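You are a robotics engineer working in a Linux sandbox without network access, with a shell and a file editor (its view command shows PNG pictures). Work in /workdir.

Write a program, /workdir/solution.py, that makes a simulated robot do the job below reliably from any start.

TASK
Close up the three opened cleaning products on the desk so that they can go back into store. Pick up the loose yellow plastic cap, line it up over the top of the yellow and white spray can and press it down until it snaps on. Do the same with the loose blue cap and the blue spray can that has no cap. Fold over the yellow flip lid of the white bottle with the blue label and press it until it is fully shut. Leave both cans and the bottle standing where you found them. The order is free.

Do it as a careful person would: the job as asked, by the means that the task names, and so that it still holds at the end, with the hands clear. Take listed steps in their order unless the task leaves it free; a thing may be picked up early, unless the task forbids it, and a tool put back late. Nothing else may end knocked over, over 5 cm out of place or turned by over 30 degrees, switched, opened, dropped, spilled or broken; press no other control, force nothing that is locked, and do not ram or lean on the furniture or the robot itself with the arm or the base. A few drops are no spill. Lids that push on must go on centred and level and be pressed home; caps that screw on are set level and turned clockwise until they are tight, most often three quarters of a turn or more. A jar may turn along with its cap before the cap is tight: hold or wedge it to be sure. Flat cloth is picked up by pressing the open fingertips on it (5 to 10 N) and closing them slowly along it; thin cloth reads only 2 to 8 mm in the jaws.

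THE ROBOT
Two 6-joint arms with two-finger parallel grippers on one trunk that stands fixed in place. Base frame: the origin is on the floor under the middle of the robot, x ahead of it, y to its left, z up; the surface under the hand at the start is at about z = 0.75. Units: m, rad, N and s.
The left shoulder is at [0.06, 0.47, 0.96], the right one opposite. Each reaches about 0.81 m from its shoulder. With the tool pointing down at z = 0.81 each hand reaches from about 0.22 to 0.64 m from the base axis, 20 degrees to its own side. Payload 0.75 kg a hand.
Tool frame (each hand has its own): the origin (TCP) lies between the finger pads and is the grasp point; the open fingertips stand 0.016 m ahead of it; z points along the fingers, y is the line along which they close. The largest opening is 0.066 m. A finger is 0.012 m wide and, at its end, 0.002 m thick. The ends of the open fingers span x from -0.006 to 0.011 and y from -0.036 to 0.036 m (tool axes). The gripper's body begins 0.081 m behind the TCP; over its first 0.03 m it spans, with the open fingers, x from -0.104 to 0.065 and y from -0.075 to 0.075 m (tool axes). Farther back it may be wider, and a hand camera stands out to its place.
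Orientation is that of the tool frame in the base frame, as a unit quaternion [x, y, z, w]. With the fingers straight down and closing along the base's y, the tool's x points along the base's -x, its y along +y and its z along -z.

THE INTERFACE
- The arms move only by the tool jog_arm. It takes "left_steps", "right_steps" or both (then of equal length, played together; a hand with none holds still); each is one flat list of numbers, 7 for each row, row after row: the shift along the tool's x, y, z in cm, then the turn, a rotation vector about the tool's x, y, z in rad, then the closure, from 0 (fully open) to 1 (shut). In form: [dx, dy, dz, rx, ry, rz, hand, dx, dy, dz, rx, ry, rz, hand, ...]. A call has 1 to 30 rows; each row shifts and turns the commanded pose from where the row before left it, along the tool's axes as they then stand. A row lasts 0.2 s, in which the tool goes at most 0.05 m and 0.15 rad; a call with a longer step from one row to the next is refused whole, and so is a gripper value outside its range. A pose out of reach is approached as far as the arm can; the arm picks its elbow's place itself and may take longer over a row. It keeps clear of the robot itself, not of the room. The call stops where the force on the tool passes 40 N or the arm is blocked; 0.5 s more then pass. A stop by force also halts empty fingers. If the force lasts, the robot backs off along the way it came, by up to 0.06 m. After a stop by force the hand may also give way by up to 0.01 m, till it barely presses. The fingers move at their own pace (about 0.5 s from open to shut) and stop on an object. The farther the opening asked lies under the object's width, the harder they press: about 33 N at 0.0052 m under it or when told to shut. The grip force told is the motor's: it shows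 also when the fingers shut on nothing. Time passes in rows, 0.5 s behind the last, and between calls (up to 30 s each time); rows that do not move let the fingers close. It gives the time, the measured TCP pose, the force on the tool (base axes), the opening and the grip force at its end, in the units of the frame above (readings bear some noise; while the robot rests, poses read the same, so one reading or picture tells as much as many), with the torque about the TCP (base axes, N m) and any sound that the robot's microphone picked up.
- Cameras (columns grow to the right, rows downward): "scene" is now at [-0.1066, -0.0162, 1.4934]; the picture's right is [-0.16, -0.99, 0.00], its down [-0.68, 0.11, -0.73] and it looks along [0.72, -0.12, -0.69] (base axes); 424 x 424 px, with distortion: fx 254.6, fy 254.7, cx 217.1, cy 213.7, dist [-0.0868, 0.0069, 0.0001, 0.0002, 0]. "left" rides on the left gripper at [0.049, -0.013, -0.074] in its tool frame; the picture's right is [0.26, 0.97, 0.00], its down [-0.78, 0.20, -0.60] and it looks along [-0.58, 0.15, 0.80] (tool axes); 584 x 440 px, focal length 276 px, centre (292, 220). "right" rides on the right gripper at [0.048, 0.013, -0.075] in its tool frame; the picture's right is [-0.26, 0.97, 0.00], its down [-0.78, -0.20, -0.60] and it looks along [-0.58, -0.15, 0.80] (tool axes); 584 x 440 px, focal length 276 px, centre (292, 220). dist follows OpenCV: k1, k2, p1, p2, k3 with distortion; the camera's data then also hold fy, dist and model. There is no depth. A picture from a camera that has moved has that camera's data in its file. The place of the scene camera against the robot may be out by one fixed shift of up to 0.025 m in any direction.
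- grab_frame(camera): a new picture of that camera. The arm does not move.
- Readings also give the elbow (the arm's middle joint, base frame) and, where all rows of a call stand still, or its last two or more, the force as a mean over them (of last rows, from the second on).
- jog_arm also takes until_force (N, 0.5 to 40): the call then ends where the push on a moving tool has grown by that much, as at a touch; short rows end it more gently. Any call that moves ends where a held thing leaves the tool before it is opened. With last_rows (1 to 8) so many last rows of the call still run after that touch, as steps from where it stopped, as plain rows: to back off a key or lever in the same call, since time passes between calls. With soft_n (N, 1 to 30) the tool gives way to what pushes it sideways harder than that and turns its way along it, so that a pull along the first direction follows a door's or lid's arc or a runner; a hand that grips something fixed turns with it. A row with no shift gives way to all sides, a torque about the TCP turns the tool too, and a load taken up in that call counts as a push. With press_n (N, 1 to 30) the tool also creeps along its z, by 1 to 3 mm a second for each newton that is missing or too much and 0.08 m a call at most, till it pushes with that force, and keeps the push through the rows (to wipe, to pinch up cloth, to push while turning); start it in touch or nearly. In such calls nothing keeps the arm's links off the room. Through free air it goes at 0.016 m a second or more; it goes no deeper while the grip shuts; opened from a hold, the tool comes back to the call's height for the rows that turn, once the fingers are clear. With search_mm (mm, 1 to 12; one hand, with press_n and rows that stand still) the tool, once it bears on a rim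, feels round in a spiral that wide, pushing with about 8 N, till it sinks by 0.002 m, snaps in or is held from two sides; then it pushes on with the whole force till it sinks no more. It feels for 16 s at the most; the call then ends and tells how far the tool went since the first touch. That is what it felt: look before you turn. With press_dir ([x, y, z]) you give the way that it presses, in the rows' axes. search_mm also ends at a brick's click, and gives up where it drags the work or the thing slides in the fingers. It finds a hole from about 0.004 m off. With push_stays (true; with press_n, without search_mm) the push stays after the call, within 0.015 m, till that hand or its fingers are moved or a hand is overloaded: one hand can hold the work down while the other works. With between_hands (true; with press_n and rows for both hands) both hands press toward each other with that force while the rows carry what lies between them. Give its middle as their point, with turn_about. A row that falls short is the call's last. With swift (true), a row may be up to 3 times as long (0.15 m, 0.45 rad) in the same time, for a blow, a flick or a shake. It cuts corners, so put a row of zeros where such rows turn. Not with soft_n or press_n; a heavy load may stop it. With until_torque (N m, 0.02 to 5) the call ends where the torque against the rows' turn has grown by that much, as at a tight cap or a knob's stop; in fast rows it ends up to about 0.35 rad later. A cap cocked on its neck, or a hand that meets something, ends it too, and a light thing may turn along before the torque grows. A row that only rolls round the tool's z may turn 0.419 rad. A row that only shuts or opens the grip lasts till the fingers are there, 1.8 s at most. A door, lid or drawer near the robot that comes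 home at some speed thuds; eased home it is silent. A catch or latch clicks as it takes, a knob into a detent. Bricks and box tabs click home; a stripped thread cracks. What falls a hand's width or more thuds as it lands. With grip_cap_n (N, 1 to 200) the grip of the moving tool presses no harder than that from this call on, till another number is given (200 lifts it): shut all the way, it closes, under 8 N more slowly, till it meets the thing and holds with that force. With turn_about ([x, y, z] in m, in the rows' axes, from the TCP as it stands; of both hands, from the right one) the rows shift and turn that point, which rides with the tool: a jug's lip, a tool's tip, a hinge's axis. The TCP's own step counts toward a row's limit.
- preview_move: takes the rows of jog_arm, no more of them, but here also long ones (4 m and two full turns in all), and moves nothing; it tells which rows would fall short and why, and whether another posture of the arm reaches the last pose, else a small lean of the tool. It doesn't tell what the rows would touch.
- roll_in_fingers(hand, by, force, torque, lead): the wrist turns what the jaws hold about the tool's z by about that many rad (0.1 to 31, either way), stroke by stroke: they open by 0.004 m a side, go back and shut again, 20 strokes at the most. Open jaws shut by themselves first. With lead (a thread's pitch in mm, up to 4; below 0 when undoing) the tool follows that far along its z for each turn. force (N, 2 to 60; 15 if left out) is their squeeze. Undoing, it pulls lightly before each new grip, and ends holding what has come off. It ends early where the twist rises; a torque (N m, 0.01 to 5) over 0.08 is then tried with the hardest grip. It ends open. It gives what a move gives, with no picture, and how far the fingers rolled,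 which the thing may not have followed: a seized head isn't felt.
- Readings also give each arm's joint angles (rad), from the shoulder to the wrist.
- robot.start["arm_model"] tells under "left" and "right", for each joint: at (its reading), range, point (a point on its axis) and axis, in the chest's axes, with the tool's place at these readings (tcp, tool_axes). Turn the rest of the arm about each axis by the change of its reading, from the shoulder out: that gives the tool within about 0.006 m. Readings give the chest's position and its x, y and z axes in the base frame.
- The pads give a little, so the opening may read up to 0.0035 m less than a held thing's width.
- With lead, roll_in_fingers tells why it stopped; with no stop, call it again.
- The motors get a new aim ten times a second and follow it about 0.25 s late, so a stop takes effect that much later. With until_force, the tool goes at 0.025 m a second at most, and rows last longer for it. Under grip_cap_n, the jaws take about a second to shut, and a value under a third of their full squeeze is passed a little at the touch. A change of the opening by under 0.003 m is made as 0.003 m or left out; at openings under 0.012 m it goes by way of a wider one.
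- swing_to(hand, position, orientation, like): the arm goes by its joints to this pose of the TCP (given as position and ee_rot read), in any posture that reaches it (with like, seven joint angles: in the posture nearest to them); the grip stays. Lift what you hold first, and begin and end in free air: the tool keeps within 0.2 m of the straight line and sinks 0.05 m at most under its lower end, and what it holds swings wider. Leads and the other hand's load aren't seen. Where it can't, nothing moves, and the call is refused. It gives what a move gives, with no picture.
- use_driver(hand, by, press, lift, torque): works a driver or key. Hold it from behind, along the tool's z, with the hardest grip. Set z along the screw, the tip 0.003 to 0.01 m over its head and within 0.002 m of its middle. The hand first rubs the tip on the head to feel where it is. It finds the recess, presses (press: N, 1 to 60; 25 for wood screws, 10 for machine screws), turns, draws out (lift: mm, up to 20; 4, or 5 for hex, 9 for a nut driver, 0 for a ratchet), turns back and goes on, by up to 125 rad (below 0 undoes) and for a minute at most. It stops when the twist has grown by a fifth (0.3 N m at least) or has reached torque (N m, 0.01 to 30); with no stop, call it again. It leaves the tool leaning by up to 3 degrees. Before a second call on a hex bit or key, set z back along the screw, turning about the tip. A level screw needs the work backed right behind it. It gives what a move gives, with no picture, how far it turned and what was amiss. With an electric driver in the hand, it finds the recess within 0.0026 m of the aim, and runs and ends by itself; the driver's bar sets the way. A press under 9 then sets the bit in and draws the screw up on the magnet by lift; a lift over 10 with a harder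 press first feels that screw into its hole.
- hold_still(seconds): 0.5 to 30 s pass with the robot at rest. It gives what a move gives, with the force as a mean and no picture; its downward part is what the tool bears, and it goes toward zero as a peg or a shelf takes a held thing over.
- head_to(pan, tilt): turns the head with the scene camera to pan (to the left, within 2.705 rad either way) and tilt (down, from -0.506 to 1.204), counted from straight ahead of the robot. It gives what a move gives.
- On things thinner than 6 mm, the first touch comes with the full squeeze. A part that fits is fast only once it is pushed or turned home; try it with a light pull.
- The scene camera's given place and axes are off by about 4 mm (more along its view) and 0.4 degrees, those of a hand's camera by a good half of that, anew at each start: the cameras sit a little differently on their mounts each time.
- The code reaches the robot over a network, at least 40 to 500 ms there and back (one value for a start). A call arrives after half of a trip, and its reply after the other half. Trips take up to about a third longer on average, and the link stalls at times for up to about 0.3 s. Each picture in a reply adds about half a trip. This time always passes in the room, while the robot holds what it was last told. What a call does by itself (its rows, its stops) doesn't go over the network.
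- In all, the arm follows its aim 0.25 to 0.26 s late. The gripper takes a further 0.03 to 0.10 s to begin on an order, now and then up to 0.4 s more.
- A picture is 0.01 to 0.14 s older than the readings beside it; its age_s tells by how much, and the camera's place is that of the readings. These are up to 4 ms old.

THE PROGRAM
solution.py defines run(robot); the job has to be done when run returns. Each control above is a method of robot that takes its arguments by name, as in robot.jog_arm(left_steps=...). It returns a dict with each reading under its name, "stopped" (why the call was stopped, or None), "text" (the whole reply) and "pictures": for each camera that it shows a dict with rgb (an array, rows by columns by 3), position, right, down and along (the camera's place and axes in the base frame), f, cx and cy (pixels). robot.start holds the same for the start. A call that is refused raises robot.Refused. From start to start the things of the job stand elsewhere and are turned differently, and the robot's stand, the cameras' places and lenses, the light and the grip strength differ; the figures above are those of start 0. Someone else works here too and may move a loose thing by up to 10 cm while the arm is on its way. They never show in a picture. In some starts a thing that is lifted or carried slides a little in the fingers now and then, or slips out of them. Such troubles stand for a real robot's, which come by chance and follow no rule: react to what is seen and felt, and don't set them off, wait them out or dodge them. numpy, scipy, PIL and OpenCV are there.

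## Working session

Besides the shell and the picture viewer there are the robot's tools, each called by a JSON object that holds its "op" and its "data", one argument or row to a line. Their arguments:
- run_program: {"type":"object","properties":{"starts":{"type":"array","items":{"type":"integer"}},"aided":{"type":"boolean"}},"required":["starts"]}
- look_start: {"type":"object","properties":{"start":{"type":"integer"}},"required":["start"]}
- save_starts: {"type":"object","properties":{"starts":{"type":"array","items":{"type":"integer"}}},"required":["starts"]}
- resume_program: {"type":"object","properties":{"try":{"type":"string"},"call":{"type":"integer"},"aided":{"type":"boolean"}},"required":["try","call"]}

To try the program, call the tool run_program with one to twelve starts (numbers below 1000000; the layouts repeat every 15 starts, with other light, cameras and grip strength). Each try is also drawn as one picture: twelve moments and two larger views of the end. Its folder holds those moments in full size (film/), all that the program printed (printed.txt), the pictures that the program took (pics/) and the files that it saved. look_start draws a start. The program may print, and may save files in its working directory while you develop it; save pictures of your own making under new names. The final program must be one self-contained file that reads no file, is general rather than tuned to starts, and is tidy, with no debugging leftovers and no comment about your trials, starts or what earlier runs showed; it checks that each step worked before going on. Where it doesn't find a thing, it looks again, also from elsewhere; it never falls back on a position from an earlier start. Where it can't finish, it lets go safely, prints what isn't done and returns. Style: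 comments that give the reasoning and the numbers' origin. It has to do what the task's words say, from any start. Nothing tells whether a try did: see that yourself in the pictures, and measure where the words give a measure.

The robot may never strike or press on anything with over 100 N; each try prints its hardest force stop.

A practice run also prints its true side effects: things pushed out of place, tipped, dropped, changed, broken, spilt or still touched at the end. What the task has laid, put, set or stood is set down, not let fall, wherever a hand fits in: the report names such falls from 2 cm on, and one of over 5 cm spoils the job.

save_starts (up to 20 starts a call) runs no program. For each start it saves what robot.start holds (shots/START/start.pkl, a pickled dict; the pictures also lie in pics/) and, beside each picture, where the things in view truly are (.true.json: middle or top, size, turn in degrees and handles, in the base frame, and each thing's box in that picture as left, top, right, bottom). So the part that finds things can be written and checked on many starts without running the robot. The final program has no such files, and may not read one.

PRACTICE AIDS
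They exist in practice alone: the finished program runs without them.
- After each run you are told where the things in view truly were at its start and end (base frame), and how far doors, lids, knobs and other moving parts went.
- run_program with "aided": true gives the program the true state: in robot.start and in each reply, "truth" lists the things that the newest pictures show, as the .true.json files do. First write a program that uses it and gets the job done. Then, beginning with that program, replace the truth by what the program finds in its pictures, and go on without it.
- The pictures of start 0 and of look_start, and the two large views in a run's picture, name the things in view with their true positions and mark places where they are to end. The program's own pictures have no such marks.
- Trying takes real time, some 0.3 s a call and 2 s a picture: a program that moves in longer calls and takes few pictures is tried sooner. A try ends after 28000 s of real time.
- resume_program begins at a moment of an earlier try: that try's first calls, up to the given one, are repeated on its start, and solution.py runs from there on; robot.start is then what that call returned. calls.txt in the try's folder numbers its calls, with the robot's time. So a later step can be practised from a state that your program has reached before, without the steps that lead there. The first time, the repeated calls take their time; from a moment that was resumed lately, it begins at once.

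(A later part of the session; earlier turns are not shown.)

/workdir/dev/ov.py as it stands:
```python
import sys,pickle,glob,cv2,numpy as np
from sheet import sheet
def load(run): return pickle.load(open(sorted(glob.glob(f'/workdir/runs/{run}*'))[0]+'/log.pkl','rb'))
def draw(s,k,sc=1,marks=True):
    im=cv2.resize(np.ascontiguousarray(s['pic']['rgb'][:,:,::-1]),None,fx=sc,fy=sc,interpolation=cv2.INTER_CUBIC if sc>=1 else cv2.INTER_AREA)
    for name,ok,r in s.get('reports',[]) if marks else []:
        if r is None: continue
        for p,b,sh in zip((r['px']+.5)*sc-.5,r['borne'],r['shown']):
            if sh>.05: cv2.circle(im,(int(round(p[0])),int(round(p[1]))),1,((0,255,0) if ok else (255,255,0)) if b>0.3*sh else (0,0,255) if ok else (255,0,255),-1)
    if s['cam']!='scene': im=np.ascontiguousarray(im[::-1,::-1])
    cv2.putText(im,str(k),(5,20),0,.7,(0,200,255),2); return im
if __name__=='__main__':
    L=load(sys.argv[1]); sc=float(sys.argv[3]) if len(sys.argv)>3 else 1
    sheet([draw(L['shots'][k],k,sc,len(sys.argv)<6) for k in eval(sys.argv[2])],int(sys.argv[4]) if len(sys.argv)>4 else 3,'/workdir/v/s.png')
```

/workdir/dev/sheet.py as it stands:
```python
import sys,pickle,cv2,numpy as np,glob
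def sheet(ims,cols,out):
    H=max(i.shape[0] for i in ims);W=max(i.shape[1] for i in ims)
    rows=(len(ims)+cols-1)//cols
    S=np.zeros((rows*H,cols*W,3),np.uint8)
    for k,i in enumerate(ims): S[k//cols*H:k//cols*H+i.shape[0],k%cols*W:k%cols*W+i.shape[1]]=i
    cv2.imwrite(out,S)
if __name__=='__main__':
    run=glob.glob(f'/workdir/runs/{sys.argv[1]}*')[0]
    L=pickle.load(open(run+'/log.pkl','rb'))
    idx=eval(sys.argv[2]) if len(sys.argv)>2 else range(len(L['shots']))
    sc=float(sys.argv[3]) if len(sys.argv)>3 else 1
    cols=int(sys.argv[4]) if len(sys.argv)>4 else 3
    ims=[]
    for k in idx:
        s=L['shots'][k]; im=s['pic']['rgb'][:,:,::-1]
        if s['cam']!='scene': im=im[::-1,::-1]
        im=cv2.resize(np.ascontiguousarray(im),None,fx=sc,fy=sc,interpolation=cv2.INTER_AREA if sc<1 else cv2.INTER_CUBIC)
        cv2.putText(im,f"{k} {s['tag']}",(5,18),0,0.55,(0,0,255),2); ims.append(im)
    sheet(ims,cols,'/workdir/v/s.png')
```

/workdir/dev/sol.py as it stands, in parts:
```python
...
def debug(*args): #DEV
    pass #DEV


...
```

{"op": "run_program", "data": {
  "starts": [1,3,4,5,6,8,9,10],
  "aided": true
}}

```text
start 1: the program ran to its end; ended at 185 s after 122 calls; force stops 0; side effects: none; picture: runs/013_start1/film.png
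truly, at the start (base frame, m): furniture polish can middle [0.487, -0.068, 0.847], turned -141.0 degrees; air freshener can middle [0.341, -0.255, 0.847], turned -99.0 degrees; cream cleaner flip lid middle [0.37, 0.13, 0.974], turned to 110.0 degrees (shut 0.0, open 150.0); cream cleaner middle [0.34, 0.13, 0.853], turned -90.0 degrees; lid middle [0.22, -0.01, 0.776], turned -90.0 degrees; lid middle [0.22, -0.23, 0.776], turned -90.0 degrees
truly, at the end (base frame, m): furniture polish can middle [0.487, -0.068, 0.847], turned -141.0 degrees; air freshener can middle [0.341, -0.253, 0.847], turned -98.0 degrees; cream cleaner flip lid middle [0.34, 0.13, 0.96], turned to -0.0 degrees (shut 0.0, open 150.0); lid middle [0.341, -0.253, 0.94], turned 120.0 degrees; squeegee middle [0.24, 0.67, 0.762], turned -90.0 degrees; paper ball middle [0.43, 0.611, 0.766], turned -90.0 degrees; paper cup middle [0.5, 0.73, 0.806], turned -90.0 degrees
truly, parts that move: cream cleaner flip lid turns from 0 (shut) to 150 (open) degrees: 110 at the start, -0 to 110 on the way, -0 at the end; spray trigger turns from 0 (shut) to 19 (open) degrees: -0 at the start, -0 to -0 on the way, -0 at the end
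END t 185.3 calls 122 pics 24 cpu 25

start 3: the program ran to its end; ended at 224 s after 127 calls; force stops 0; side effects: none; picture: runs/013_start3/film.png
truly, at the start (base frame, m): furniture polish can middle [0.53, -0.075, 0.847], turned 58.0 degrees; air freshener can middle [0.493, -0.24, 0.847], turned -102.0 degrees; cream cleaner flip lid middle [0.42, 0.13, 0.974], turned to 110.0 degrees (shut 0.0, open 150.0); cream cleaner middle [0.39, 0.13, 0.853], turned -90.0 degrees; lid middle [0.27, -0.23, 0.776], turned -90.0 degrees; lid middle [0.27, -0.01, 0.776], turned -90.0 degrees
truly, at the end (base frame, m): furniture polish can middle [0.531, -0.076, 0.847], turned 58.0 degrees; air freshener can middle [0.494, -0.239, 0.847], turned -102.0 degrees; cream cleaner flip lid middle [0.39, 0.13, 0.96], turned to -0.0 degrees (shut 0.0, open 150.0); squeegee middle [0.29, 0.67, 0.762], turned -90.0 degrees; lid middle [0.494, -0.239, 0.94], turned 130.0 degrees; paper ball middle [0.48, 0.611, 0.766], turned -90.0 degrees
truly, parts that move: cream cleaner flip lid turns from 0 (shut) to 150 (open) degrees: 110 at the start, -0 to 110 on the way, -0 at the end; spray trigger turns from 0 (shut) to 19 (open) degrees: -0 at the start, -0 to -0 on the way, -0 at the end
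END t 223.9 calls 127 pics 24 cpu 26

start 4: the program ran to its end; ended at 205 s after 136 calls; force stops 0; side effects: none; picture: runs/013_start4/film.png
truly, at the start (base frame, m): furniture polish can middle [0.454, 0.141, 0.847], turned -109.0 degrees; air freshener can middle [0.503, -0.067, 0.847], turned -113.0 degrees; cream cleaner flip lid middle [0.42, 0.23, 0.974], turned to 110.0 degrees (shut 0.0, open 150.0); cream cleaner middle [0.39, 0.23, 0.853], turned -90.0 degrees; lid middle [0.27, 0.09, 0.776], turned -90.0 degrees; lid middle [0.27, -0.13, 0.776], turned -90.0 degrees
truly, at the end (base frame, m): furniture polish can middle [0.454, 0.14, 0.847], turned -109.0 degrees; air freshener can middle [0.503, -0.067, 0.847], turned -114.0 degrees; cream cleaner flip lid middle [0.39, 0.23, 0.96], turned to -0.0 degrees (shut 0.0, open 150.0); cream cleaner middle [0.39, 0.23, 0.853], turned -90.0 degrees
truly, parts that move: cream cleaner flip lid turns from 0 (shut) to 150 (open) degrees: 110 at the start, -0 to 110 on the way, -0 at the end; spray trigger turns from 0 (shut) to 19 (open) degrees: -0 at the start, -0 to -0 on the way, -0 at the end; spray nozzle turns from 0 (shut) to 90 (open) degrees: 0 at the start, 0 to 0 on the way, 0 at the end
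END t 204.5 calls 136 pics 25 cpu 24

start 5: the program ran to its end; ended at 179 s after 124 calls; force stops 0; side effects: none; picture: runs/013_start5/film.png
truly, at the start (base frame, m): furniture polish can middle [0.54, -0.283, 0.847], turned 163.0 degrees; air freshener can middle [0.349, -0.355, 0.847], turned 30.0 degrees; cream cleaner flip lid middle [0.471, 0.13, 0.974], turned to 110.0 degrees (shut 0.0, open 150.0); lid middle [0.32, -0.23, 0.776], turned -90.0 degrees; lid middle [0.32, -0.01, 0.776], turned -90.0 degrees
truly, at the end (base frame, m): furniture polish can middle [0.54, -0.283, 0.847], turned 163.0 degrees; air freshener can middle [0.35, -0.355, 0.847], turned 30.0 degrees; cream cleaner flip lid middle [0.44, 0.13, 0.96], turned to -0.0 degrees (shut 0.0, open 150.0); lid middle [0.35, -0.355, 0.94], turned -60.0 degrees; lid middle [0.54, -0.283, 0.94], turned -179.0 degrees; squeegee middle [0.34, 0.67, 0.762], turned -90.0 degrees
truly, parts that move: cream cleaner flip lid turns from 0 (shut) to 150 (open) degrees: 110 at the start, -0 to 110 on the way, -0 at the end; spray trigger turns from 0 (shut) to 19 (open) degrees: -0 at the start, -0 to -0 on the way, -0 at the end; spray nozzle turns from 0 (shut) to 90 (open) degrees: 0 at the start, 0 to 0 on the way, 0 at the end
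END t 179.4 calls 124 pics 24 cpu 23

start 6: the program ran to its end; ended at 205 s after 127 calls; force stops 0; side effects: none; picture: runs/013_start6/film.png
truly, at the start (base frame, m): furniture polish can middle [0.334, -0.173, 0.847], turned -115.0 degrees; air freshener can middle [0.422, -0.365, 0.847], turned -44.0 degrees; cream cleaner flip lid middle [0.421, 0.08, 0.974], turned to 110.0 degrees (shut 0.0, open 150.0); cream cleaner middle [0.39, 0.08, 0.853], turned -90.0 degrees; lid middle [0.27, -0.06, 0.776], turned -90.0 degrees; lid middle [0.27, -0.28, 0.776], turned -90.0 degrees
truly, at the end (base frame, m): furniture polish can middle [0.336, -0.174, 0.847], turned -115.0 degrees; air freshener can middle [0.423, -0.365, 0.847], turned -45.0 degrees; cream cleaner flip lid middle [0.39, 0.08, 0.96], turned to -0.0 degrees (shut 0.0, open 150.0); lid middle [0.423, -0.365, 0.94], turned 160.0 degrees; squeegee middle [0.29, 0.62, 0.762], turned -90.0 degrees; spray head middle [0.647, -0.536, 0.884], turned -71.0 degrees; lid middle [0.336, -0.174, 0.94], turned 101.0 degrees; spray nozzle middle [0.665, -0.587, 0.995], turned to 0.0 degrees (shut 0.0, open 90.0); spray trigger middle [0.658, -0.565, 0.96], turned to -0.0 degrees (shut 0.0, open 19.0); paper ball middle [0.48, 0.561, 0.766], turned -90.0 degrees
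truly, parts that move: cream cleaner flip lid turns from 0 (shut) to 150 (open) degrees: 110 at the start, -0 to 110 on the way, -0 at the end; spray nozzle turns from 0 (shut) to 90 (open) degrees: 0 at the start, 0 to 0 on the way, 0 at the end; spray trigger turns from 0 (shut) to 19 (open) degrees: -0 at the start, -0 to -0 on the way, -0 at the end
END t 205.3 calls 127 pics 25 cpu 24

start 8: the program ran to its end; ended at 223 s after 113 calls; force stops 0; side effects: none; picture: runs/013_start8/film.png
truly, at the start (base frame, m): furniture polish can middle [0.367, -0.203, 0.847], turned -3.0 degrees; air freshener can middle [0.553, -0.455, 0.847], turned -114.0 degrees; cream cleaner flip lid middle [0.42, 0.08, 0.974], turned to 110.0 degrees (shut 0.0, open 150.0); paper ball middle [0.48, 0.561, 0.766], turned -90.0 degrees; lid middle [0.27, -0.28, 0.776], turned -90.0 degrees; squeegee middle [0.29, 0.62, 0.762], turned -90.0 degrees; paper cup middle [0.55, 0.68, 0.806], turned -90.0 degrees; spray head middle [0.716, -0.626, 0.884], turned -71.0 degrees
truly, at the end (base frame, m): furniture polish can middle [0.367, -0.203, 0.847], turned -3.0 degrees; air freshener can middle [0.553, -0.455, 0.847], turned -113.0 degrees; cream cleaner flip lid middle [0.39, 0.08, 0.96], turned to -0.0 degrees (shut 0.0, open 150.0); lid middle [0.553, -0.455, 0.94], turned 105.0 degrees; lid middle [0.367, -0.203, 0.94], turned -179.0 degrees; squeegee middle [0.29, 0.62, 0.762], turned -90.0 degrees; paper ball middle [0.48, 0.561, 0.766], turned -90.0 degrees
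truly, parts that move: cream cleaner flip lid turns from 0 (shut) to 150 (open) degrees: 110 at the start, -0 to 110 on the way, -0 at the end; spray trigger turns from 0 (shut) to 19 (open) degrees: -0 at the start, -0 to -0 on the way, -0 at the end
END t 222.4 calls 113 pics 24 cpu 24

start 9: the program ran to its end; ended at 234 s after 129 calls; force stops 0; side effects: none; picture: runs/013_start9/film.png
truly, at the start (base frame, m): furniture polish can middle [0.454, 0.091, 0.847], turned 142.0 degrees; air freshener can middle [0.33, -0.17, 0.847], turned -170.0 degrees; cream cleaner flip lid middle [0.371, 0.13, 0.974], turned to 110.0 degrees (shut 0.0, open 150.0); cream cleaner middle [0.34, 0.13, 0.853], turned -90.0 degrees; lid middle [0.22, -0.01, 0.776], turned -90.0 degrees; lid middle [0.22, -0.23, 0.776], turned -90.0 degrees
truly, at the end (base frame, m): furniture polish can middle [0.454, 0.09, 0.847], turned 143.0 degrees; air freshener can middle [0.331, -0.169, 0.847], turned -170.0 degrees; cream cleaner flip lid middle [0.34, 0.13, 0.96], turned to -0.0 degrees (shut 0.0, open 150.0); lid middle [0.331, -0.169, 0.94], turned 135.0 degrees; squeegee middle [0.24, 0.67, 0.762], turned -90.0 degrees; paper ball middle [0.43, 0.611, 0.766], turned -90.0 degrees; spray nozzle middle [0.683, -0.441, 0.995], turned to 0.0 degrees (shut 0.0, open 90.0); spray head middle [0.666, -0.39, 0.884], turned -71.0 degrees; spray trigger middle [0.676, -0.419, 0.96], turned to -0.0 degrees (shut 0.0, open 19.0); paper cup middle [0.5, 0.73, 0.806], turned -90.0 degrees
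truly, parts that move: cream cleaner flip lid turns from 0 (shut) to 150 (open) degrees: 110 at the start, -0 to 110 on the way, -0 at the end; spray nozzle turns from 0 (shut) to 90 (open) degrees: 0 at the start, 0 to 0 on the way, 0 at the end; spray trigger turns from 0 (shut) to 19 (open) degrees: -0 at the start, -0 to -0 on the way, -0 at the end
END t 233.4 calls 129 pics 25 cpu 24

start 10: the program ran to its end; ended at 175 s after 119 calls; force stops 0; side effects: none; picture: runs/013_start10/film.png
truly, at the start (base frame, m): furniture polish can middle [0.343, 0.029, 0.847], turned -95.0 degrees; air freshener can middle [0.409, -0.302, 0.847], turned 13.0 degrees; cream cleaner flip lid middle [0.421, 0.18, 0.974], turned to 110.0 degrees (shut 0.0, open 150.0); cream cleaner middle [0.39, 0.18, 0.853], turned -90.0 degrees; lid middle [0.27, 0.04, 0.776], turned -90.0 degrees; lid middle [0.27, -0.18, 0.776], turned -90.0 degrees
truly, at the end (base frame, m): furniture polish can middle [0.343, 0.029, 0.847], turned -95.0 degrees; air freshener can middle [0.41, -0.303, 0.847], turned 12.0 degrees; cream cleaner flip lid middle [0.39, 0.18, 0.96], turned to -0.0 degrees (shut 0.0, open 150.0); lid middle [0.41, -0.303, 0.94], turned 153.0 degrees; squeegee middle [0.29, 0.72, 0.762], turned -90.0 degrees; paper ball middle [0.48, 0.661, 0.766], turned -90.0 degrees
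truly, parts that move: cream cleaner flip lid turns from 0 (shut) to 150 (open) degrees: 110 at the start, -0 to 110 on the way, -0 at the end; spray trigger turns from 0 (shut) to 19 (open) degrees: -0 at the start, -0 to -0 on the way, -0 at the end; spray nozzle turns from 0 (shut) to 90 (open) degrees: 0 at the start, 0 to 0 on the way, 0 at the end
END t 174.8 calls 119 pics 24 cpu 21
```

```bash
cd /workdir/dev; cat > su.py <<'EOF'
import sys,glob,pickle,re,numpy as np
np.set_printoptions(linewidth=220,suppress=True,precision=0)
for d in sorted(glob.glob(f'/workdir/runs/{sys.argv[1]}_*'),key=lambda d:int(d.split('start')[-1])):
    L=pickle.load(open(d+'/log.pkl','rb')); txt=open(d+'/debug.txt').read()
    heard=[(k+1,r['heard']) for k,(n,kw,r) in enumerate(L['calls']) if r.get('heard')]
    plans=' '.join(re.sub(r'[ .]+',',',m[2]).strip(',')+m[1][0].upper()+f'({m[0]})' for m in re.findall(r'plan (\S+) (\w+) \[(.*)\]',txt))
    moved=re.findall(r'\[(\d+) p(\d+).*?((?:\w+ )?\w+) moved',txt)
    low=min((r['all'],n,k) for k,s in enumerate(L['shots']) for n,ok,r in s.get('reports',[]) if r and ok and n in s.get('wanted',[]))
    fails=[(k,n) for k,s in enumerate(L['shots']) for n in s.get('wanted',[]) if any(n==m and not ok for m,ok,r in s['reports'])]
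    seats=[l.split('seat')[1].split('polish')[0].split('fresh')[0].split('flip')[0] for l in txt.split('\n') if ' seat ' in l]
    seats=[np.array([float(x) for x in re.findall(r'-?\d+\.\d*',s)]) for s in seats]
    fz=max(float(m) for m in re.findall(r'press .*?\] beyond \S+ \[\S+ \S+ (\S+)\]',txt) or [0])
    print(d.split('start')[-1],plans,'|',','.join(h for k,h in heard),f'| Fz {fz:.0f} | low {low[0]:.2f} {low[1]} p{low[2]} | seats',' '.join(f'a{s[6]:.0f}' if s[2]<50 else f'{s[2]-164:.1f}/{np.hypot(s[3],s[4]):.1f}' for s in seats),'| moved',[f'p{p} {n}' for c,p,n in moved],'fails',fails,'tries',txt.count('Trying'),'NOT DONE'*('Not done' in txt),'CRASH'*('Traceback' in txt))
EOF
python su.py 013
```

```text
1 15,-91,5L(0.18) 25,-180,45R(6.0) 10,-180,30R(7.59) | click,snap,snap | Fz 15 | low 0.81 blue can p21 | seats a-2 -0.8/0.1 0.3/0.9 | moved [] fails [] tries 0  
3 15,-94,3L(0.2) 30,135,45R(1.26) 15,165,30R(0.27) | click,snap,snap | Fz 13 | low 0.78 bottle p4 | seats a-1 -1.1/0.4 -1.1/0.2 | moved [] fails [] tries 0  
4 15,-90,8L(0.23) 15,-135,-45L(0.21) 30,135,45R(1.17) | click,snap,snap | Fz 15 | low 0.77 bottle p4 | seats a-2 0.3/0.5 -0.2/0.0 | moved [] fails [(14, 'yellow can')] tries 0  
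5 25,-88,8L(0.88) 15,105,15R(0.16) 25,-45,-15R(0.93) | click,snap,snap | Fz 15 | low 0.83 blue can p15 | seats a-2 -0.2/0.4 -0.6/0.8 | moved [] fails [] tries 0  
6 30,-89L(1.07) 10,-150,45R(1.34) 20,120,15R(1.39) | click,snap,snap | Fz 17 | low 0.80 yellow can p12 | seats a-2 0.6/0.5 0.0/0.3 | moved ['p12 yellow cap'] fails [] tries 0  
8 20,-89,7L(0.61) 15,135,45R(0.21) 35,120,-45R(1.95) | click,snap,snap | Fz 17 | low 0.87 blue can p20 | seats a-1 0.2/0.1 -0.7/0.3 | moved [] fails [] tries 0  
9 15,-89,7L(0.18) 20,-180,-45L(2.75) 10,-180,45R(7.63) | click,snap,snap | Fz 15 | low 0.78 yellow can p13 | seats a-1 0.1/0.1 -1.0/0.1 | moved [] fails [] tries 0  
10 15,-90,1L(0.21) 20,45,-60L(16.25) 15,150,30R(0.27) | click,snap,snap | Fz 21 | low 0.78 bottle p4 | seats a-2 0.2/0.4 -1.1/0.1 | moved ['p21 blue cap'] fails [(21, 'blue cap')] tries 0  
```

{"op": "run_program", "data": {
  "starts": [11,12,13,14,15,16,17,18,19,20,21,22],
  "aided": true
}}

```text
start 11: the program ran to its end; ended at 196 s after 115 calls; force stops 0; side effects: none; picture: runs/014_start11/film.png
truly, at the start (base frame, m): furniture polish can middle [0.532, -0.099, 0.847], turned -49.0 degrees; air freshener can middle [0.49, -0.219, 0.847], turned -32.0 degrees; cream cleaner flip lid middle [0.42, 0.08, 0.974], turned to 110.0 degrees (shut 0.0, open 150.0); cream cleaner middle [0.39, 0.08, 0.853], turned -90.0 degrees; lid middle [0.27, -0.06, 0.776], turned -90.0 degrees; lid middle [0.27, -0.28, 0.776], turned -90.0 degrees
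truly, at the end (base frame, m): furniture polish can middle [0.532, -0.099, 0.847], turned -49.0 degrees; air freshener can middle [0.49, -0.219, 0.847], turned -32.0 degrees; cream cleaner flip lid middle [0.39, 0.08, 0.96], turned to -0.0 degrees (shut 0.0, open 150.0); squeegee middle [0.29, 0.62, 0.762], turned -90.0 degrees; lid middle [0.49, -0.219, 0.94], turned 135.0 degrees; paper ball middle [0.48, 0.561, 0.766], turned -90.0 degrees
truly, parts that move: cream cleaner flip lid turns from 0 (shut) to 150 (open) degrees: 110 at the start, -0 to 110 on the way, -0 at the end; spray trigger turns from 0 (shut) to 19 (open) degrees: -0 at the start, -0 to -0 on the way, -0 at the end; spray nozzle turns from 0 (shut) to 90 (open) degrees: 0 at the start, 0 to 0 on the way, 0 at the end
END t 196.2 calls 115 pics 24 cpu 27

start 12: the program ran to its end; ended at 324 s after 186 calls; force stops 0; side effects: none; picture: runs/014_start12/film.png
truly, at the start (base frame, m): furniture polish can middle [0.247, -0.13, 0.847], turned -29.0 degrees; air freshener can middle [0.351, -0.433, 0.847], turned 49.0 degrees; cream cleaner flip lid middle [0.37, 0.13, 0.974], turned to 110.0 degrees (shut 0.0, open 150.0); cream cleaner middle [0.34, 0.13, 0.853], turned -90.0 degrees; lid middle [0.22, -0.01, 0.776], turned -90.0 degrees; lid middle [0.22, -0.23, 0.776], turned -90.0 degrees
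truly, at the end (base frame, m): furniture polish can middle [0.247, -0.13, 0.847], turned -30.0 degrees; air freshener can middle [0.351, -0.433, 0.847], turned 49.0 degrees; cream cleaner flip lid middle [0.34, 0.13, 0.96], turned to -0.0 degrees (shut 0.0, open 150.0); squeegee middle [0.24, 0.67, 0.762], turned -90.0 degrees; paper ball middle [0.43, 0.611, 0.766], turned -90.0 degrees; spray head middle [0.666, -0.596, 0.884], turned -71.0 degrees; lid middle [0.247, -0.13, 0.94], turned -15.0 degrees
truly, parts that move: cream cleaner flip lid turns from 0 (shut) to 150 (open) degrees: 110 at the start, -0 to 110 on the way, -0 at the end; spray trigger turns from 0 (shut) to 19 (open) degrees: -0 at the start, -0 to -0 on the way, -0 at the end; spray nozzle turns from 0 (shut) to 90 (open) degrees: 0 at the start, 0 to 0 on the way, 0 at the end
Trying again: the blue can does not show under its cap
Trying again: the blue cap cannot be lined up with its can
Trying again: the blue cap cannot be lined up with its can
Trying again: the blue cap cannot be lined up with its can
Trying again: the blue cap cannot be lined up with its can
Trying again: the blue cap cannot be lined up with its can
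Trying again: the blue cap cannot be lined up with its can
Not done: the blue cap is not on its can
END t 323.8 calls 186 pics 41 cpu 44

start 13: the program ran to its end; ended at 190 s after 129 calls; force stops 0; side effects: none; picture: runs/014_start13/film.png
truly, at the start (base frame, m): furniture polish can middle [0.512, -0.05, 0.847], turned -48.0 degrees; air freshener can middle [0.443, -0.307, 0.847], turned 6.0 degrees; cream cleaner flip lid middle [0.471, 0.08, 0.974], turned to 110.0 degrees (shut 0.0, open 150.0); cream cleaner middle [0.44, 0.08, 0.853], turned -90.0 degrees; lid middle [0.32, -0.06, 0.776], turned -90.0 degrees; lid middle [0.32, -0.28, 0.776], turned -90.0 degrees
truly, at the end (base frame, m): furniture polish can middle [0.513, -0.05, 0.847], turned -48.0 degrees; air freshener can middle [0.444, -0.307, 0.847], turned 6.0 degrees; cream cleaner flip lid middle [0.44, 0.08, 0.96], turned to -0.0 degrees (shut 0.0, open 150.0); lid middle [0.444, -0.307, 0.94], turned -1.0 degrees; squeegee middle [0.34, 0.62, 0.762], turned -90.0 degrees
truly, parts that move: cream cleaner flip lid turns from 0 (shut) to 150 (open) degrees: 110 at the start, -0 to 110 on the way, -0 at the end
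END t 189.8 calls 129 pics 24 cpu 27

start 14: the program ran to its end; ended at 194 s after 109 calls; force stops 0; side effects: none; picture: runs/014_start14/film.png
truly, at the start (base frame, m): furniture polish can middle [0.37, -0.177, 0.847], turned -32.0 degrees; air freshener can middle [0.303, -0.332, 0.847], turned -161.0 degrees; cream cleaner flip lid middle [0.371, 0.13, 0.974], turned to 110.0 degrees (shut 0.0, open 150.0); cream cleaner middle [0.34, 0.13, 0.853], turned -90.0 degrees; lid middle [0.22, -0.01, 0.776], turned -90.0 degrees; lid middle [0.22, -0.23, 0.776], turned -90.0 degrees
truly, at the end (base frame, m): furniture polish can middle [0.37, -0.178, 0.847], turned -32.0 degrees; air freshener can middle [0.303, -0.332, 0.847], turned -161.0 degrees; cream cleaner flip lid middle [0.34, 0.13, 0.96], turned to -0.0 degrees (shut 0.0, open 150.0); lid middle [0.303, -0.332, 0.94], turned 127.0 degrees; lid middle [0.37, -0.178, 0.94], turned 143.0 degrees; squeegee middle [0.24, 0.67, 0.762], turned -90.0 degrees; paper ball middle [0.43, 0.611, 0.766], turned -90.0 degrees; spray head middle [0.665, -0.595, 0.884], turned -71.0 degrees; spray trigger middle [0.676, -0.624, 0.96], turned to -0.0 degrees (shut 0.0, open 19.0); spray nozzle middle [0.683, -0.646, 0.995], turned to 0.0 degrees (shut 0.0, open 90.0); paper cup middle [0.5, 0.73, 0.806], turned -90.0 degrees
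truly, parts that move: cream cleaner flip lid turns from 0 (shut) to 150 (open) degrees: 110 at the start, -0 to 110 on the way, -0 at the end; spray trigger turns from 0 (shut) to 19 (open) degrees: -0 at the start, -0 to -0 on the way, -0 at the end; spray nozzle turns from 0 (shut) to 90 (open) degrees: 0 at the start, 0 to 0 on the way, 0 at the end
END t 194.0 calls 109 pics 24 cpu 29

start 15: the program ran to its end; ended at 182 s after 115 calls; force stops 0; side effects: none; picture: runs/014_start15/film.png
truly, at the start (base frame, m): furniture polish can middle [0.49, -0.238, 0.847], turned 135.0 degrees; air freshener can middle [0.395, -0.373, 0.847], turned 170.0 degrees; cream cleaner flip lid middle [0.421, 0.08, 0.974], turned to 110.0 degrees (shut 0.0, open 150.0); lid middle [0.27, -0.28, 0.776], turned -90.0 degrees; paper ball middle [0.48, 0.561, 0.766], turned -90.0 degrees; squeegee middle [0.29, 0.62, 0.762], turned -90.0 degrees; paper cup middle [0.55, 0.68, 0.806], turned -90.0 degrees; spray head middle [0.715, -0.574, 0.884], turned -71.0 degrees
truly, at the end (base frame, m): furniture polish can middle [0.492, -0.239, 0.847], turned 135.0 degrees; air freshener can middle [0.396, -0.372, 0.847], turned 169.0 degrees; cream cleaner flip lid middle [0.39, 0.08, 0.96], turned to -0.0 degrees (shut 0.0, open 150.0); lid middle [0.396, -0.372, 0.94], turned 135.0 degrees; squeegee middle [0.29, 0.62, 0.762], turned -90.0 degrees; lid middle [0.492, -0.239, 0.94], turned 164.0 degrees; paper ball middle [0.48, 0.561, 0.766], turned -90.0 degrees
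truly, parts that move: cream cleaner flip lid turns from 0 (shut) to 150 (open) degrees: 110 at the start, -0 to 110 on the way, -0 at the end; spray trigger turns from 0 (shut) to 19 (open) degrees: -0 at the start, -0 to -0 on the way, -0 at the end; spray nozzle turns from 0 (shut) to 90 (open) degrees: 0 at the start, 0 to 0 on the way, 0 at the end
END t 181.8 calls 115 pics 24 cpu 26

start 16: the program ran to its end; ended at 242 s after 119 calls; force stops 0; side effects: none; picture: runs/014_start16/film.png
truly, at the start (base frame, m): furniture polish can middle [0.487, -0.068, 0.847], turned -141.0 degrees; air freshener can middle [0.341, -0.255, 0.847], turned -99.0 degrees; cream cleaner flip lid middle [0.37, 0.13, 0.974], turned to 110.0 degrees (shut 0.0, open 150.0); cream cleaner middle [0.34, 0.13, 0.853], turned -90.0 degrees; lid middle [0.22, -0.01, 0.776], turned -90.0 degrees; lid middle [0.22, -0.23, 0.776], turned -90.0 degrees
truly, at the end (base frame, m): furniture polish can middle [0.489, -0.068, 0.847], turned -142.0 degrees; air freshener can middle [0.343, -0.255, 0.847], turned -99.0 degrees; cream cleaner flip lid middle [0.34, 0.13, 0.96], turned to -0.0 degrees (shut 0.0, open 150.0); lid middle [0.343, -0.255, 0.94], turned 120.0 degrees; squeegee middle [0.24, 0.67, 0.762], turned -90.0 degrees; paper ball middle [0.43, 0.611, 0.766], turned -90.0 degrees; paper cup middle [0.5, 0.73, 0.806], turned -90.0 degrees
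truly, parts that move: cream cleaner flip lid turns from 0 (shut) to 150 (open) degrees: 110 at the start, -0 to 110 on the way, -0 at the end
END t 241.3 calls 119 pics 24 cpu 27

start 17: the program ran to its end; ended at 210 s after 132 calls; force stops 0; side effects: none; picture: runs/014_start17/film.png
truly, at the start (base frame, m): furniture polish can middle [0.383, -0.079, 0.847], turned 62.0 degrees; air freshener can middle [0.525, -0.219, 0.847], turned 84.0 degrees; cream cleaner flip lid middle [0.42, 0.13, 0.974], turned to 110.0 degrees (shut 0.0, open 150.0); cream cleaner middle [0.39, 0.13, 0.853], turned -90.0 degrees; lid middle [0.27, -0.23, 0.776], turned -90.0 degrees; lid middle [0.27, -0.01, 0.776], turned -90.0 degrees
truly, at the end (base frame, m): furniture polish can middle [0.383, -0.079, 0.847], turned 62.0 degrees; air freshener can middle [0.525, -0.219, 0.847], turned 85.0 degrees; cream cleaner flip lid middle [0.39, 0.13, 0.96], turned to -0.0 degrees (shut 0.0, open 150.0); squeegee middle [0.29, 0.67, 0.762], turned -90.0 degrees; paper ball middle [0.48, 0.611, 0.766], turned -90.0 degrees; lid middle [0.525, -0.219, 0.94], turned 152.0 degrees
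truly, parts that move: cream cleaner flip lid turns from 0 (shut) to 150 (open) degrees: 110 at the start, -0 to 110 on the way, -0 at the end; spray trigger turns from 0 (shut) to 19 (open) degrees: -0 at the start, -0 to -0 on the way, -0 at the end
END t 210.4 calls 132 pics 24 cpu 23

start 18: the program ran to its end; ended at 182 s after 116 calls; force stops 0; side effects: none; picture: runs/014_start18/film.png
truly, at the start (base frame, m): furniture polish can middle [0.53, -0.075, 0.847], turned 58.0 degrees; air freshener can middle [0.493, -0.24, 0.847], turned -102.0 degrees; cream cleaner flip lid middle [0.42, 0.13, 0.974], turned to 110.0 degrees (shut 0.0, open 150.0); cream cleaner middle [0.39, 0.13, 0.853], turned -90.0 degrees; lid middle [0.27, -0.23, 0.776], turned -90.0 degrees; lid middle [0.27, -0.01, 0.776], turned -90.0 degrees
truly, at the end (base frame, m): furniture polish can middle [0.531, -0.075, 0.847], turned 58.0 degrees; air freshener can middle [0.493, -0.24, 0.847], turned -102.0 degrees; cream cleaner flip lid middle [0.39, 0.13, 0.96], turned to -0.0 degrees (shut 0.0, open 150.0); squeegee middle [0.29, 0.67, 0.762], turned -90.0 degrees; lid middle [0.493, -0.24, 0.94], turned 134.0 degrees; paper ball middle [0.48, 0.611, 0.766], turned -90.0 degrees
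truly, parts that move: cream cleaner flip lid turns from 0 (shut) to 150 (open) degrees: 110 at the start, -0 to 110 on the way, -0 at the end
END t 181.8 calls 116 pics 24 cpu 28

start 19: the program ran to its end; ended at 198 s after 128 calls; force stops 0; side effects: none; picture: runs/014_start19/film.png
truly, at the start (base frame, m): furniture polish can middle [0.454, 0.141, 0.847], turned -109.0 degrees; air freshener can middle [0.503, -0.067, 0.847], turned -113.0 degrees; cream cleaner flip lid middle [0.421, 0.23, 0.974], turned to 110.0 degrees (shut 0.0, open 150.0); cream cleaner middle [0.39, 0.23, 0.853], turned -90.0 degrees; lid middle [0.27, -0.13, 0.776], turned -90.0 degrees; lid middle [0.27, 0.09, 0.776], turned -90.0 degrees
truly, at the end (base frame, m): furniture polish can middle [0.455, 0.142, 0.847], turned -109.0 degrees; air freshener can middle [0.504, -0.067, 0.847], turned -113.0 degrees; cream cleaner flip lid middle [0.39, 0.23, 0.96], turned to -0.0 degrees (shut 0.0, open 150.0); cream cleaner middle [0.39, 0.23, 0.853], turned -90.0 degrees
truly, parts that move: cream cleaner flip lid turns from 0 (shut) to 150 (open) degrees: 110 at the start, -0 to 110 on the way, -0 at the end; spray trigger turns from 0 (shut) to 19 (open) degrees: -0 at the start, -0 to -0 on the way, -0 at the end; spray nozzle turns from 0 (shut) to 90 (open) degrees: 0 at the start, 0 to 0 on the way, 0 at the end
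END t 198.3 calls 128 pics 25 cpu 27

start 20: the program ran to its end; ended at 171 s after 114 calls; force stops 0; side effects: none; picture: runs/014_start20/film.png
truly, at the start (base frame, m): furniture polish can middle [0.54, -0.283, 0.847], turned 163.0 degrees; air freshener can middle [0.349, -0.355, 0.847], turned 30.0 degrees; cream cleaner flip lid middle [0.47, 0.13, 0.974], turned to 110.0 degrees (shut 0.0, open 150.0); lid middle [0.32, -0.23, 0.776], turned -90.0 degrees; paper ball middle [0.53, 0.611, 0.766], turned -90.0 degrees; squeegee middle [0.34, 0.67, 0.762], turned -90.0 degrees; lid middle [0.32, -0.01, 0.776], turned -90.0 degrees; cream cleaner middle [0.44, 0.13, 0.853], turned -90.0 degrees; paper cup middle [0.6, 0.73, 0.806], turned -90.0 degrees
truly, at the end (base frame, m): furniture polish can middle [0.539, -0.284, 0.847], turned 162.0 degrees; air freshener can middle [0.349, -0.355, 0.847], turned 30.0 degrees; cream cleaner flip lid middle [0.44, 0.13, 0.96], turned to -0.0 degrees (shut 0.0, open 150.0); lid middle [0.349, -0.355, 0.94], turned -31.0 degrees; lid middle [0.539, -0.284, 0.94], turned -179.0 degrees; squeegee middle [0.34, 0.67, 0.762], turned -90.0 degrees
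truly, parts that move: cream cleaner flip lid turns from 0 (shut) to 150 (open) degrees: 110 at the start, -0 to 110 on the way, -0 at the end; spray trigger turns from 0 (shut) to 19 (open) degrees: -0 at the start, -0 to -0 on the way, -0 at the end; spray nozzle turns from 0 (shut) to 90 (open) degrees: 0 at the start, 0 to 0 on the way, 0 at the end
END t 170.8 calls 114 pics 24 cpu 26

start 21: the program ran to its end; ended at 216 s after 129 calls; force stops 0; side effects: none; picture: runs/014_start21/film.png
truly, at the start (base frame, m): furniture polish can middle [0.334, -0.173, 0.847], turned -115.0 degrees; air freshener can middle [0.422, -0.365, 0.847], turned -44.0 degrees; cream cleaner flip lid middle [0.42, 0.08, 0.974], turned to 110.0 degrees (shut 0.0, open 150.0); lid middle [0.27, -0.28, 0.776], turned -90.0 degrees; paper ball middle [0.48, 0.561, 0.766], turned -90.0 degrees; squeegee middle [0.29, 0.62, 0.762], turned -90.0 degrees; lid middle [0.27, -0.06, 0.776], turned -90.0 degrees; paper cup middle [0.55, 0.68, 0.806], turned -90.0 degrees; cream cleaner middle [0.39, 0.08, 0.853], turned -90.0 degrees; spray head middle [0.648, -0.536, 0.884], turned -71.0 degrees
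truly, at the end (base frame, m): furniture polish can middle [0.334, -0.173, 0.847], turned -115.0 degrees; air freshener can middle [0.423, -0.365, 0.847], turned -44.0 degrees; cream cleaner flip lid middle [0.39, 0.08, 0.96], turned to -0.0 degrees (shut 0.0, open 150.0); lid middle [0.423, -0.365, 0.94], turned 164.0 degrees; squeegee middle [0.29, 0.62, 0.762], turned -90.0 degrees; spray head middle [0.648, -0.536, 0.884], turned -71.0 degrees; lid middle [0.334, -0.173, 0.94], turned 102.0 degrees; spray nozzle middle [0.665, -0.587, 0.995], turned to 0.0 degrees (shut 0.0, open 90.0); spray trigger middle [0.658, -0.565, 0.96], turned to -0.0 degrees (shut 0.0, open 19.0); paper ball middle [0.48, 0.561, 0.766], turned -90.0 degrees
truly, parts that move: cream cleaner flip lid turns from 0 (shut) to 150 (open) degrees: 110 at the start, -0 to 110 on the way, -0 at the end; spray trigger turns from 0 (shut) to 19 (open) degrees: -0 at the start, -0 to -0 on the way, -0 at the end; spray nozzle turns from 0 (shut) to 90 (open) degrees: 0 at the start, 0 to 0 on the way, 0 at the end
END t 216.0 calls 129 pics 26 cpu 29

start 22: the program ran to its end; ended at 187 s after 125 calls; force stops 0; side effects: none; picture: runs/014_start22/film.png
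truly, at the start (base frame, m): furniture polish can middle [0.39, 0.336, 0.847], turned -167.0 degrees; air freshener can middle [0.45, 0.21, 0.847], turned -15.0 degrees; cream cleaner flip lid middle [0.241, 0.425, 0.974], turned to 110.0 degrees (shut 0.0, open 150.0); cream cleaner middle [0.219, 0.403, 0.853], turned -45.0 degrees; lid middle [0.233, 0.219, 0.776], turned -45.0 degrees
truly, at the end (base frame, m): furniture polish can middle [0.39, 0.336, 0.847], turned -168.0 degrees; air freshener can middle [0.451, 0.211, 0.847], turned -15.0 degrees; cream cleaner flip lid middle [0.219, 0.403, 0.96], turned to -0.0 degrees (shut 0.0, open 150.0); lid middle [0.39, 0.336, 0.94], turned 135.0 degrees; cream cleaner middle [0.219, 0.403, 0.853], turned -45.0 degrees; lid middle [0.451, 0.211, 0.94], turned -75.0 degrees
truly, parts that move: cream cleaner flip lid turns from 0 (shut) to 150 (open) degrees: 110 at the start, -0 to 110 on the way, -0 at the end; spray trigger turns from 0 (shut) to 19 (open) degrees: -0 at the start, -0 to -0 on the way, -0 at the end
END t 186.4 calls 125 pics 24 cpu 21
```

```bash
cd /workdir/dev; python su.py 014; grep -E "look|Trying" ../runs/014_start12/debug.txt | sed -n '18,28p' | cut -c1-220; python ov.py 014_start12 "[19,20,21,22,23,24]" 1 3
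```

```text
11 15,-89,2L(0.26) 30,135,30R(1.13) 15,165,30R(0.32) | click,snap,snap | Fz 13 | low 0.75 blue can p20 | seats a-2 -0.7/0.4 -0.5/0.3 | moved [] fails [(20, 'blue can')] tries 0  
12 15,-89,9L(0.17) 40,-165,-90L(4.59) 40,150,45R(3.86) | click,snap | Fz 14 | low 0.81 blue can p20 | seats a-1 -0.3/0.1 | moved [] fails [(21, 'blue can'), (24, 'blue can'), (27, 'blue can'), (30, 'blue can'), (33, 'blue can'), (36, 'blue can'), (39, 'blue can')] tries 7 NOT DONE 
13 35,-90,6L(1.29) 35,120,45R(1.44) 15,-60,30R(0.5) | click,snap,snap | Fz 21 | low 0.83 yellow can p14 | seats a-2 -1.2/0.1 -1.9/0.3 | moved [] fails [] tries 0  
14 15,-92L(0.18) 20,-180,45R(1.7) 10,-180,30R(3.94) | click,snap,snap | Fz 19 | low 0.89 yellow can p14 | seats a-1 -0.9/0.2 -1.4/0.4 | moved [] fails [] tries 0  
15 20,-91L(0.65) 15,135,30R(0.2) 15,150,15R(0.42) | click,snap,snap | Fz 16 | low 0.81 blue can p20 | seats a-1 -1.0/0.2 -0.5/0.3 | moved [] fails [] tries 0  
16 15,-89,4L(0.17) 25,-180,45R(4.34) 10,-180,30R(7.16) | click,snap,snap | Fz 16 | low 0.80 blue can p21 | seats a-1 -0.8/0.1 0.6/0.5 | moved [] fails [] tries 0  
17 20,-92L(0.46) 10,105,45R(0.96) 15,150,30R(0.29) | click,snap,snap | Fz 16 | low 0.83 blue cap p20 | seats a-1 0.1/0.2 -0.6/0.4 | moved [] fails [] tries 0  
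18 15,-90,4L(0.18) 30,135,45R(1.3) 15,165,30R(0.27) | click,snap,snap | Fz 17 | low 0.79 blue can p22 | seats a-1 -1.0/0.2 -0.8/0.4 | moved [] fails [] tries 0  
19 15,-93,7L(0.24) 15,-135,-45L(0.21) 30,135,45R(1.13) | click,snap,snap | Fz 15 | low 0.85 blue can p16 | seats a-2 0.0/0.4 -0.9/0.1 | moved [] fails [(14, 'yellow can')] tries 0  
20 20,-91,2L(0.67) 15,105,15R(0.15) 20,-45,15R(0.89) | click,snap,snap | Fz 14 | low 0.90 blue can p15 | seats a-1 0.1/0.7 0.0/0.7 | moved [] fails [] tries 0  
21 25,-90,4L(0.77) 10,-150,45R(1.53) 20,120,15R(1.28) | click,snap,snap | Fz 15 | low 0.81 blue can p22 | seats a-1 0.2/0.2 -0.5/0.3 | moved [] fails [] tries 0  
22 15,-44,6L(0.08) 20,-180,-45L(0.64) 15,0,-30L(0.16) | click,snap,snap | Fz 14 | low 0.83 blue can p21 | seats a-1 0.4/0.2 -0.7/0.1 | moved [] fails [] tries 0  
[95 p18 t152] look right blue cap OK 1.00/0.98/0.98/1.00 | yellow can -- 0.17/0.94/0.96/1.00
[100 p19 t159] look right blue cap OK 1.00/0.96/0.96/1.00 | yellow can -- 0.24/1.00/1.00/1.00
[103 p20 t168] look right blue cap OK 0.98/0.88/0.88/1.00 | blue can OK 0.65/1.00/0.81/1.00
[106 p21 t174] look right blue cap OK 0.94/0.95/0.95/1.00 | blue can -- 0.14/1.00/0.84/1.00 | blue can -- 0.13/1.00/0.72/1.00 | blue can -- 0.28/0.41/0.37/1.00
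Trying again: the blue can does not show under its cap
[110 p22 t182] look right blue cap OK 0.98/0.92/0.92/1.00 | blue can OK 0.68/1.00/0.87/1.00
[114 p23 t188] look right blue cap OK 0.94/0.95/0.95/1.00 | blue can OK 0.16/1.00/0.85/1.00
[120 p24 t195] look right blue cap OK 0.94/0.93/0.93/1.00 | blue can -- 0.16/0.73/0.58/1.00 | blue can -- 0.16/1.00/0.67/1.00 | blue can -- 0.19/0.00/0.08/1.00
Trying again: the blue cap cannot be lined up with its can
[124 p25 t204] look right blue cap OK 0.96/0.88/0.88/1.00 | blue can OK 0.68/1.00/0.89/1.00
[127 p26 t209] look right blue cap OK 0.96/0.90/0.90/1.00 | blue can OK 0.16/1.00/0.91/1.00 | yellow can -- 0.07/0.00/1.00/1.00
```

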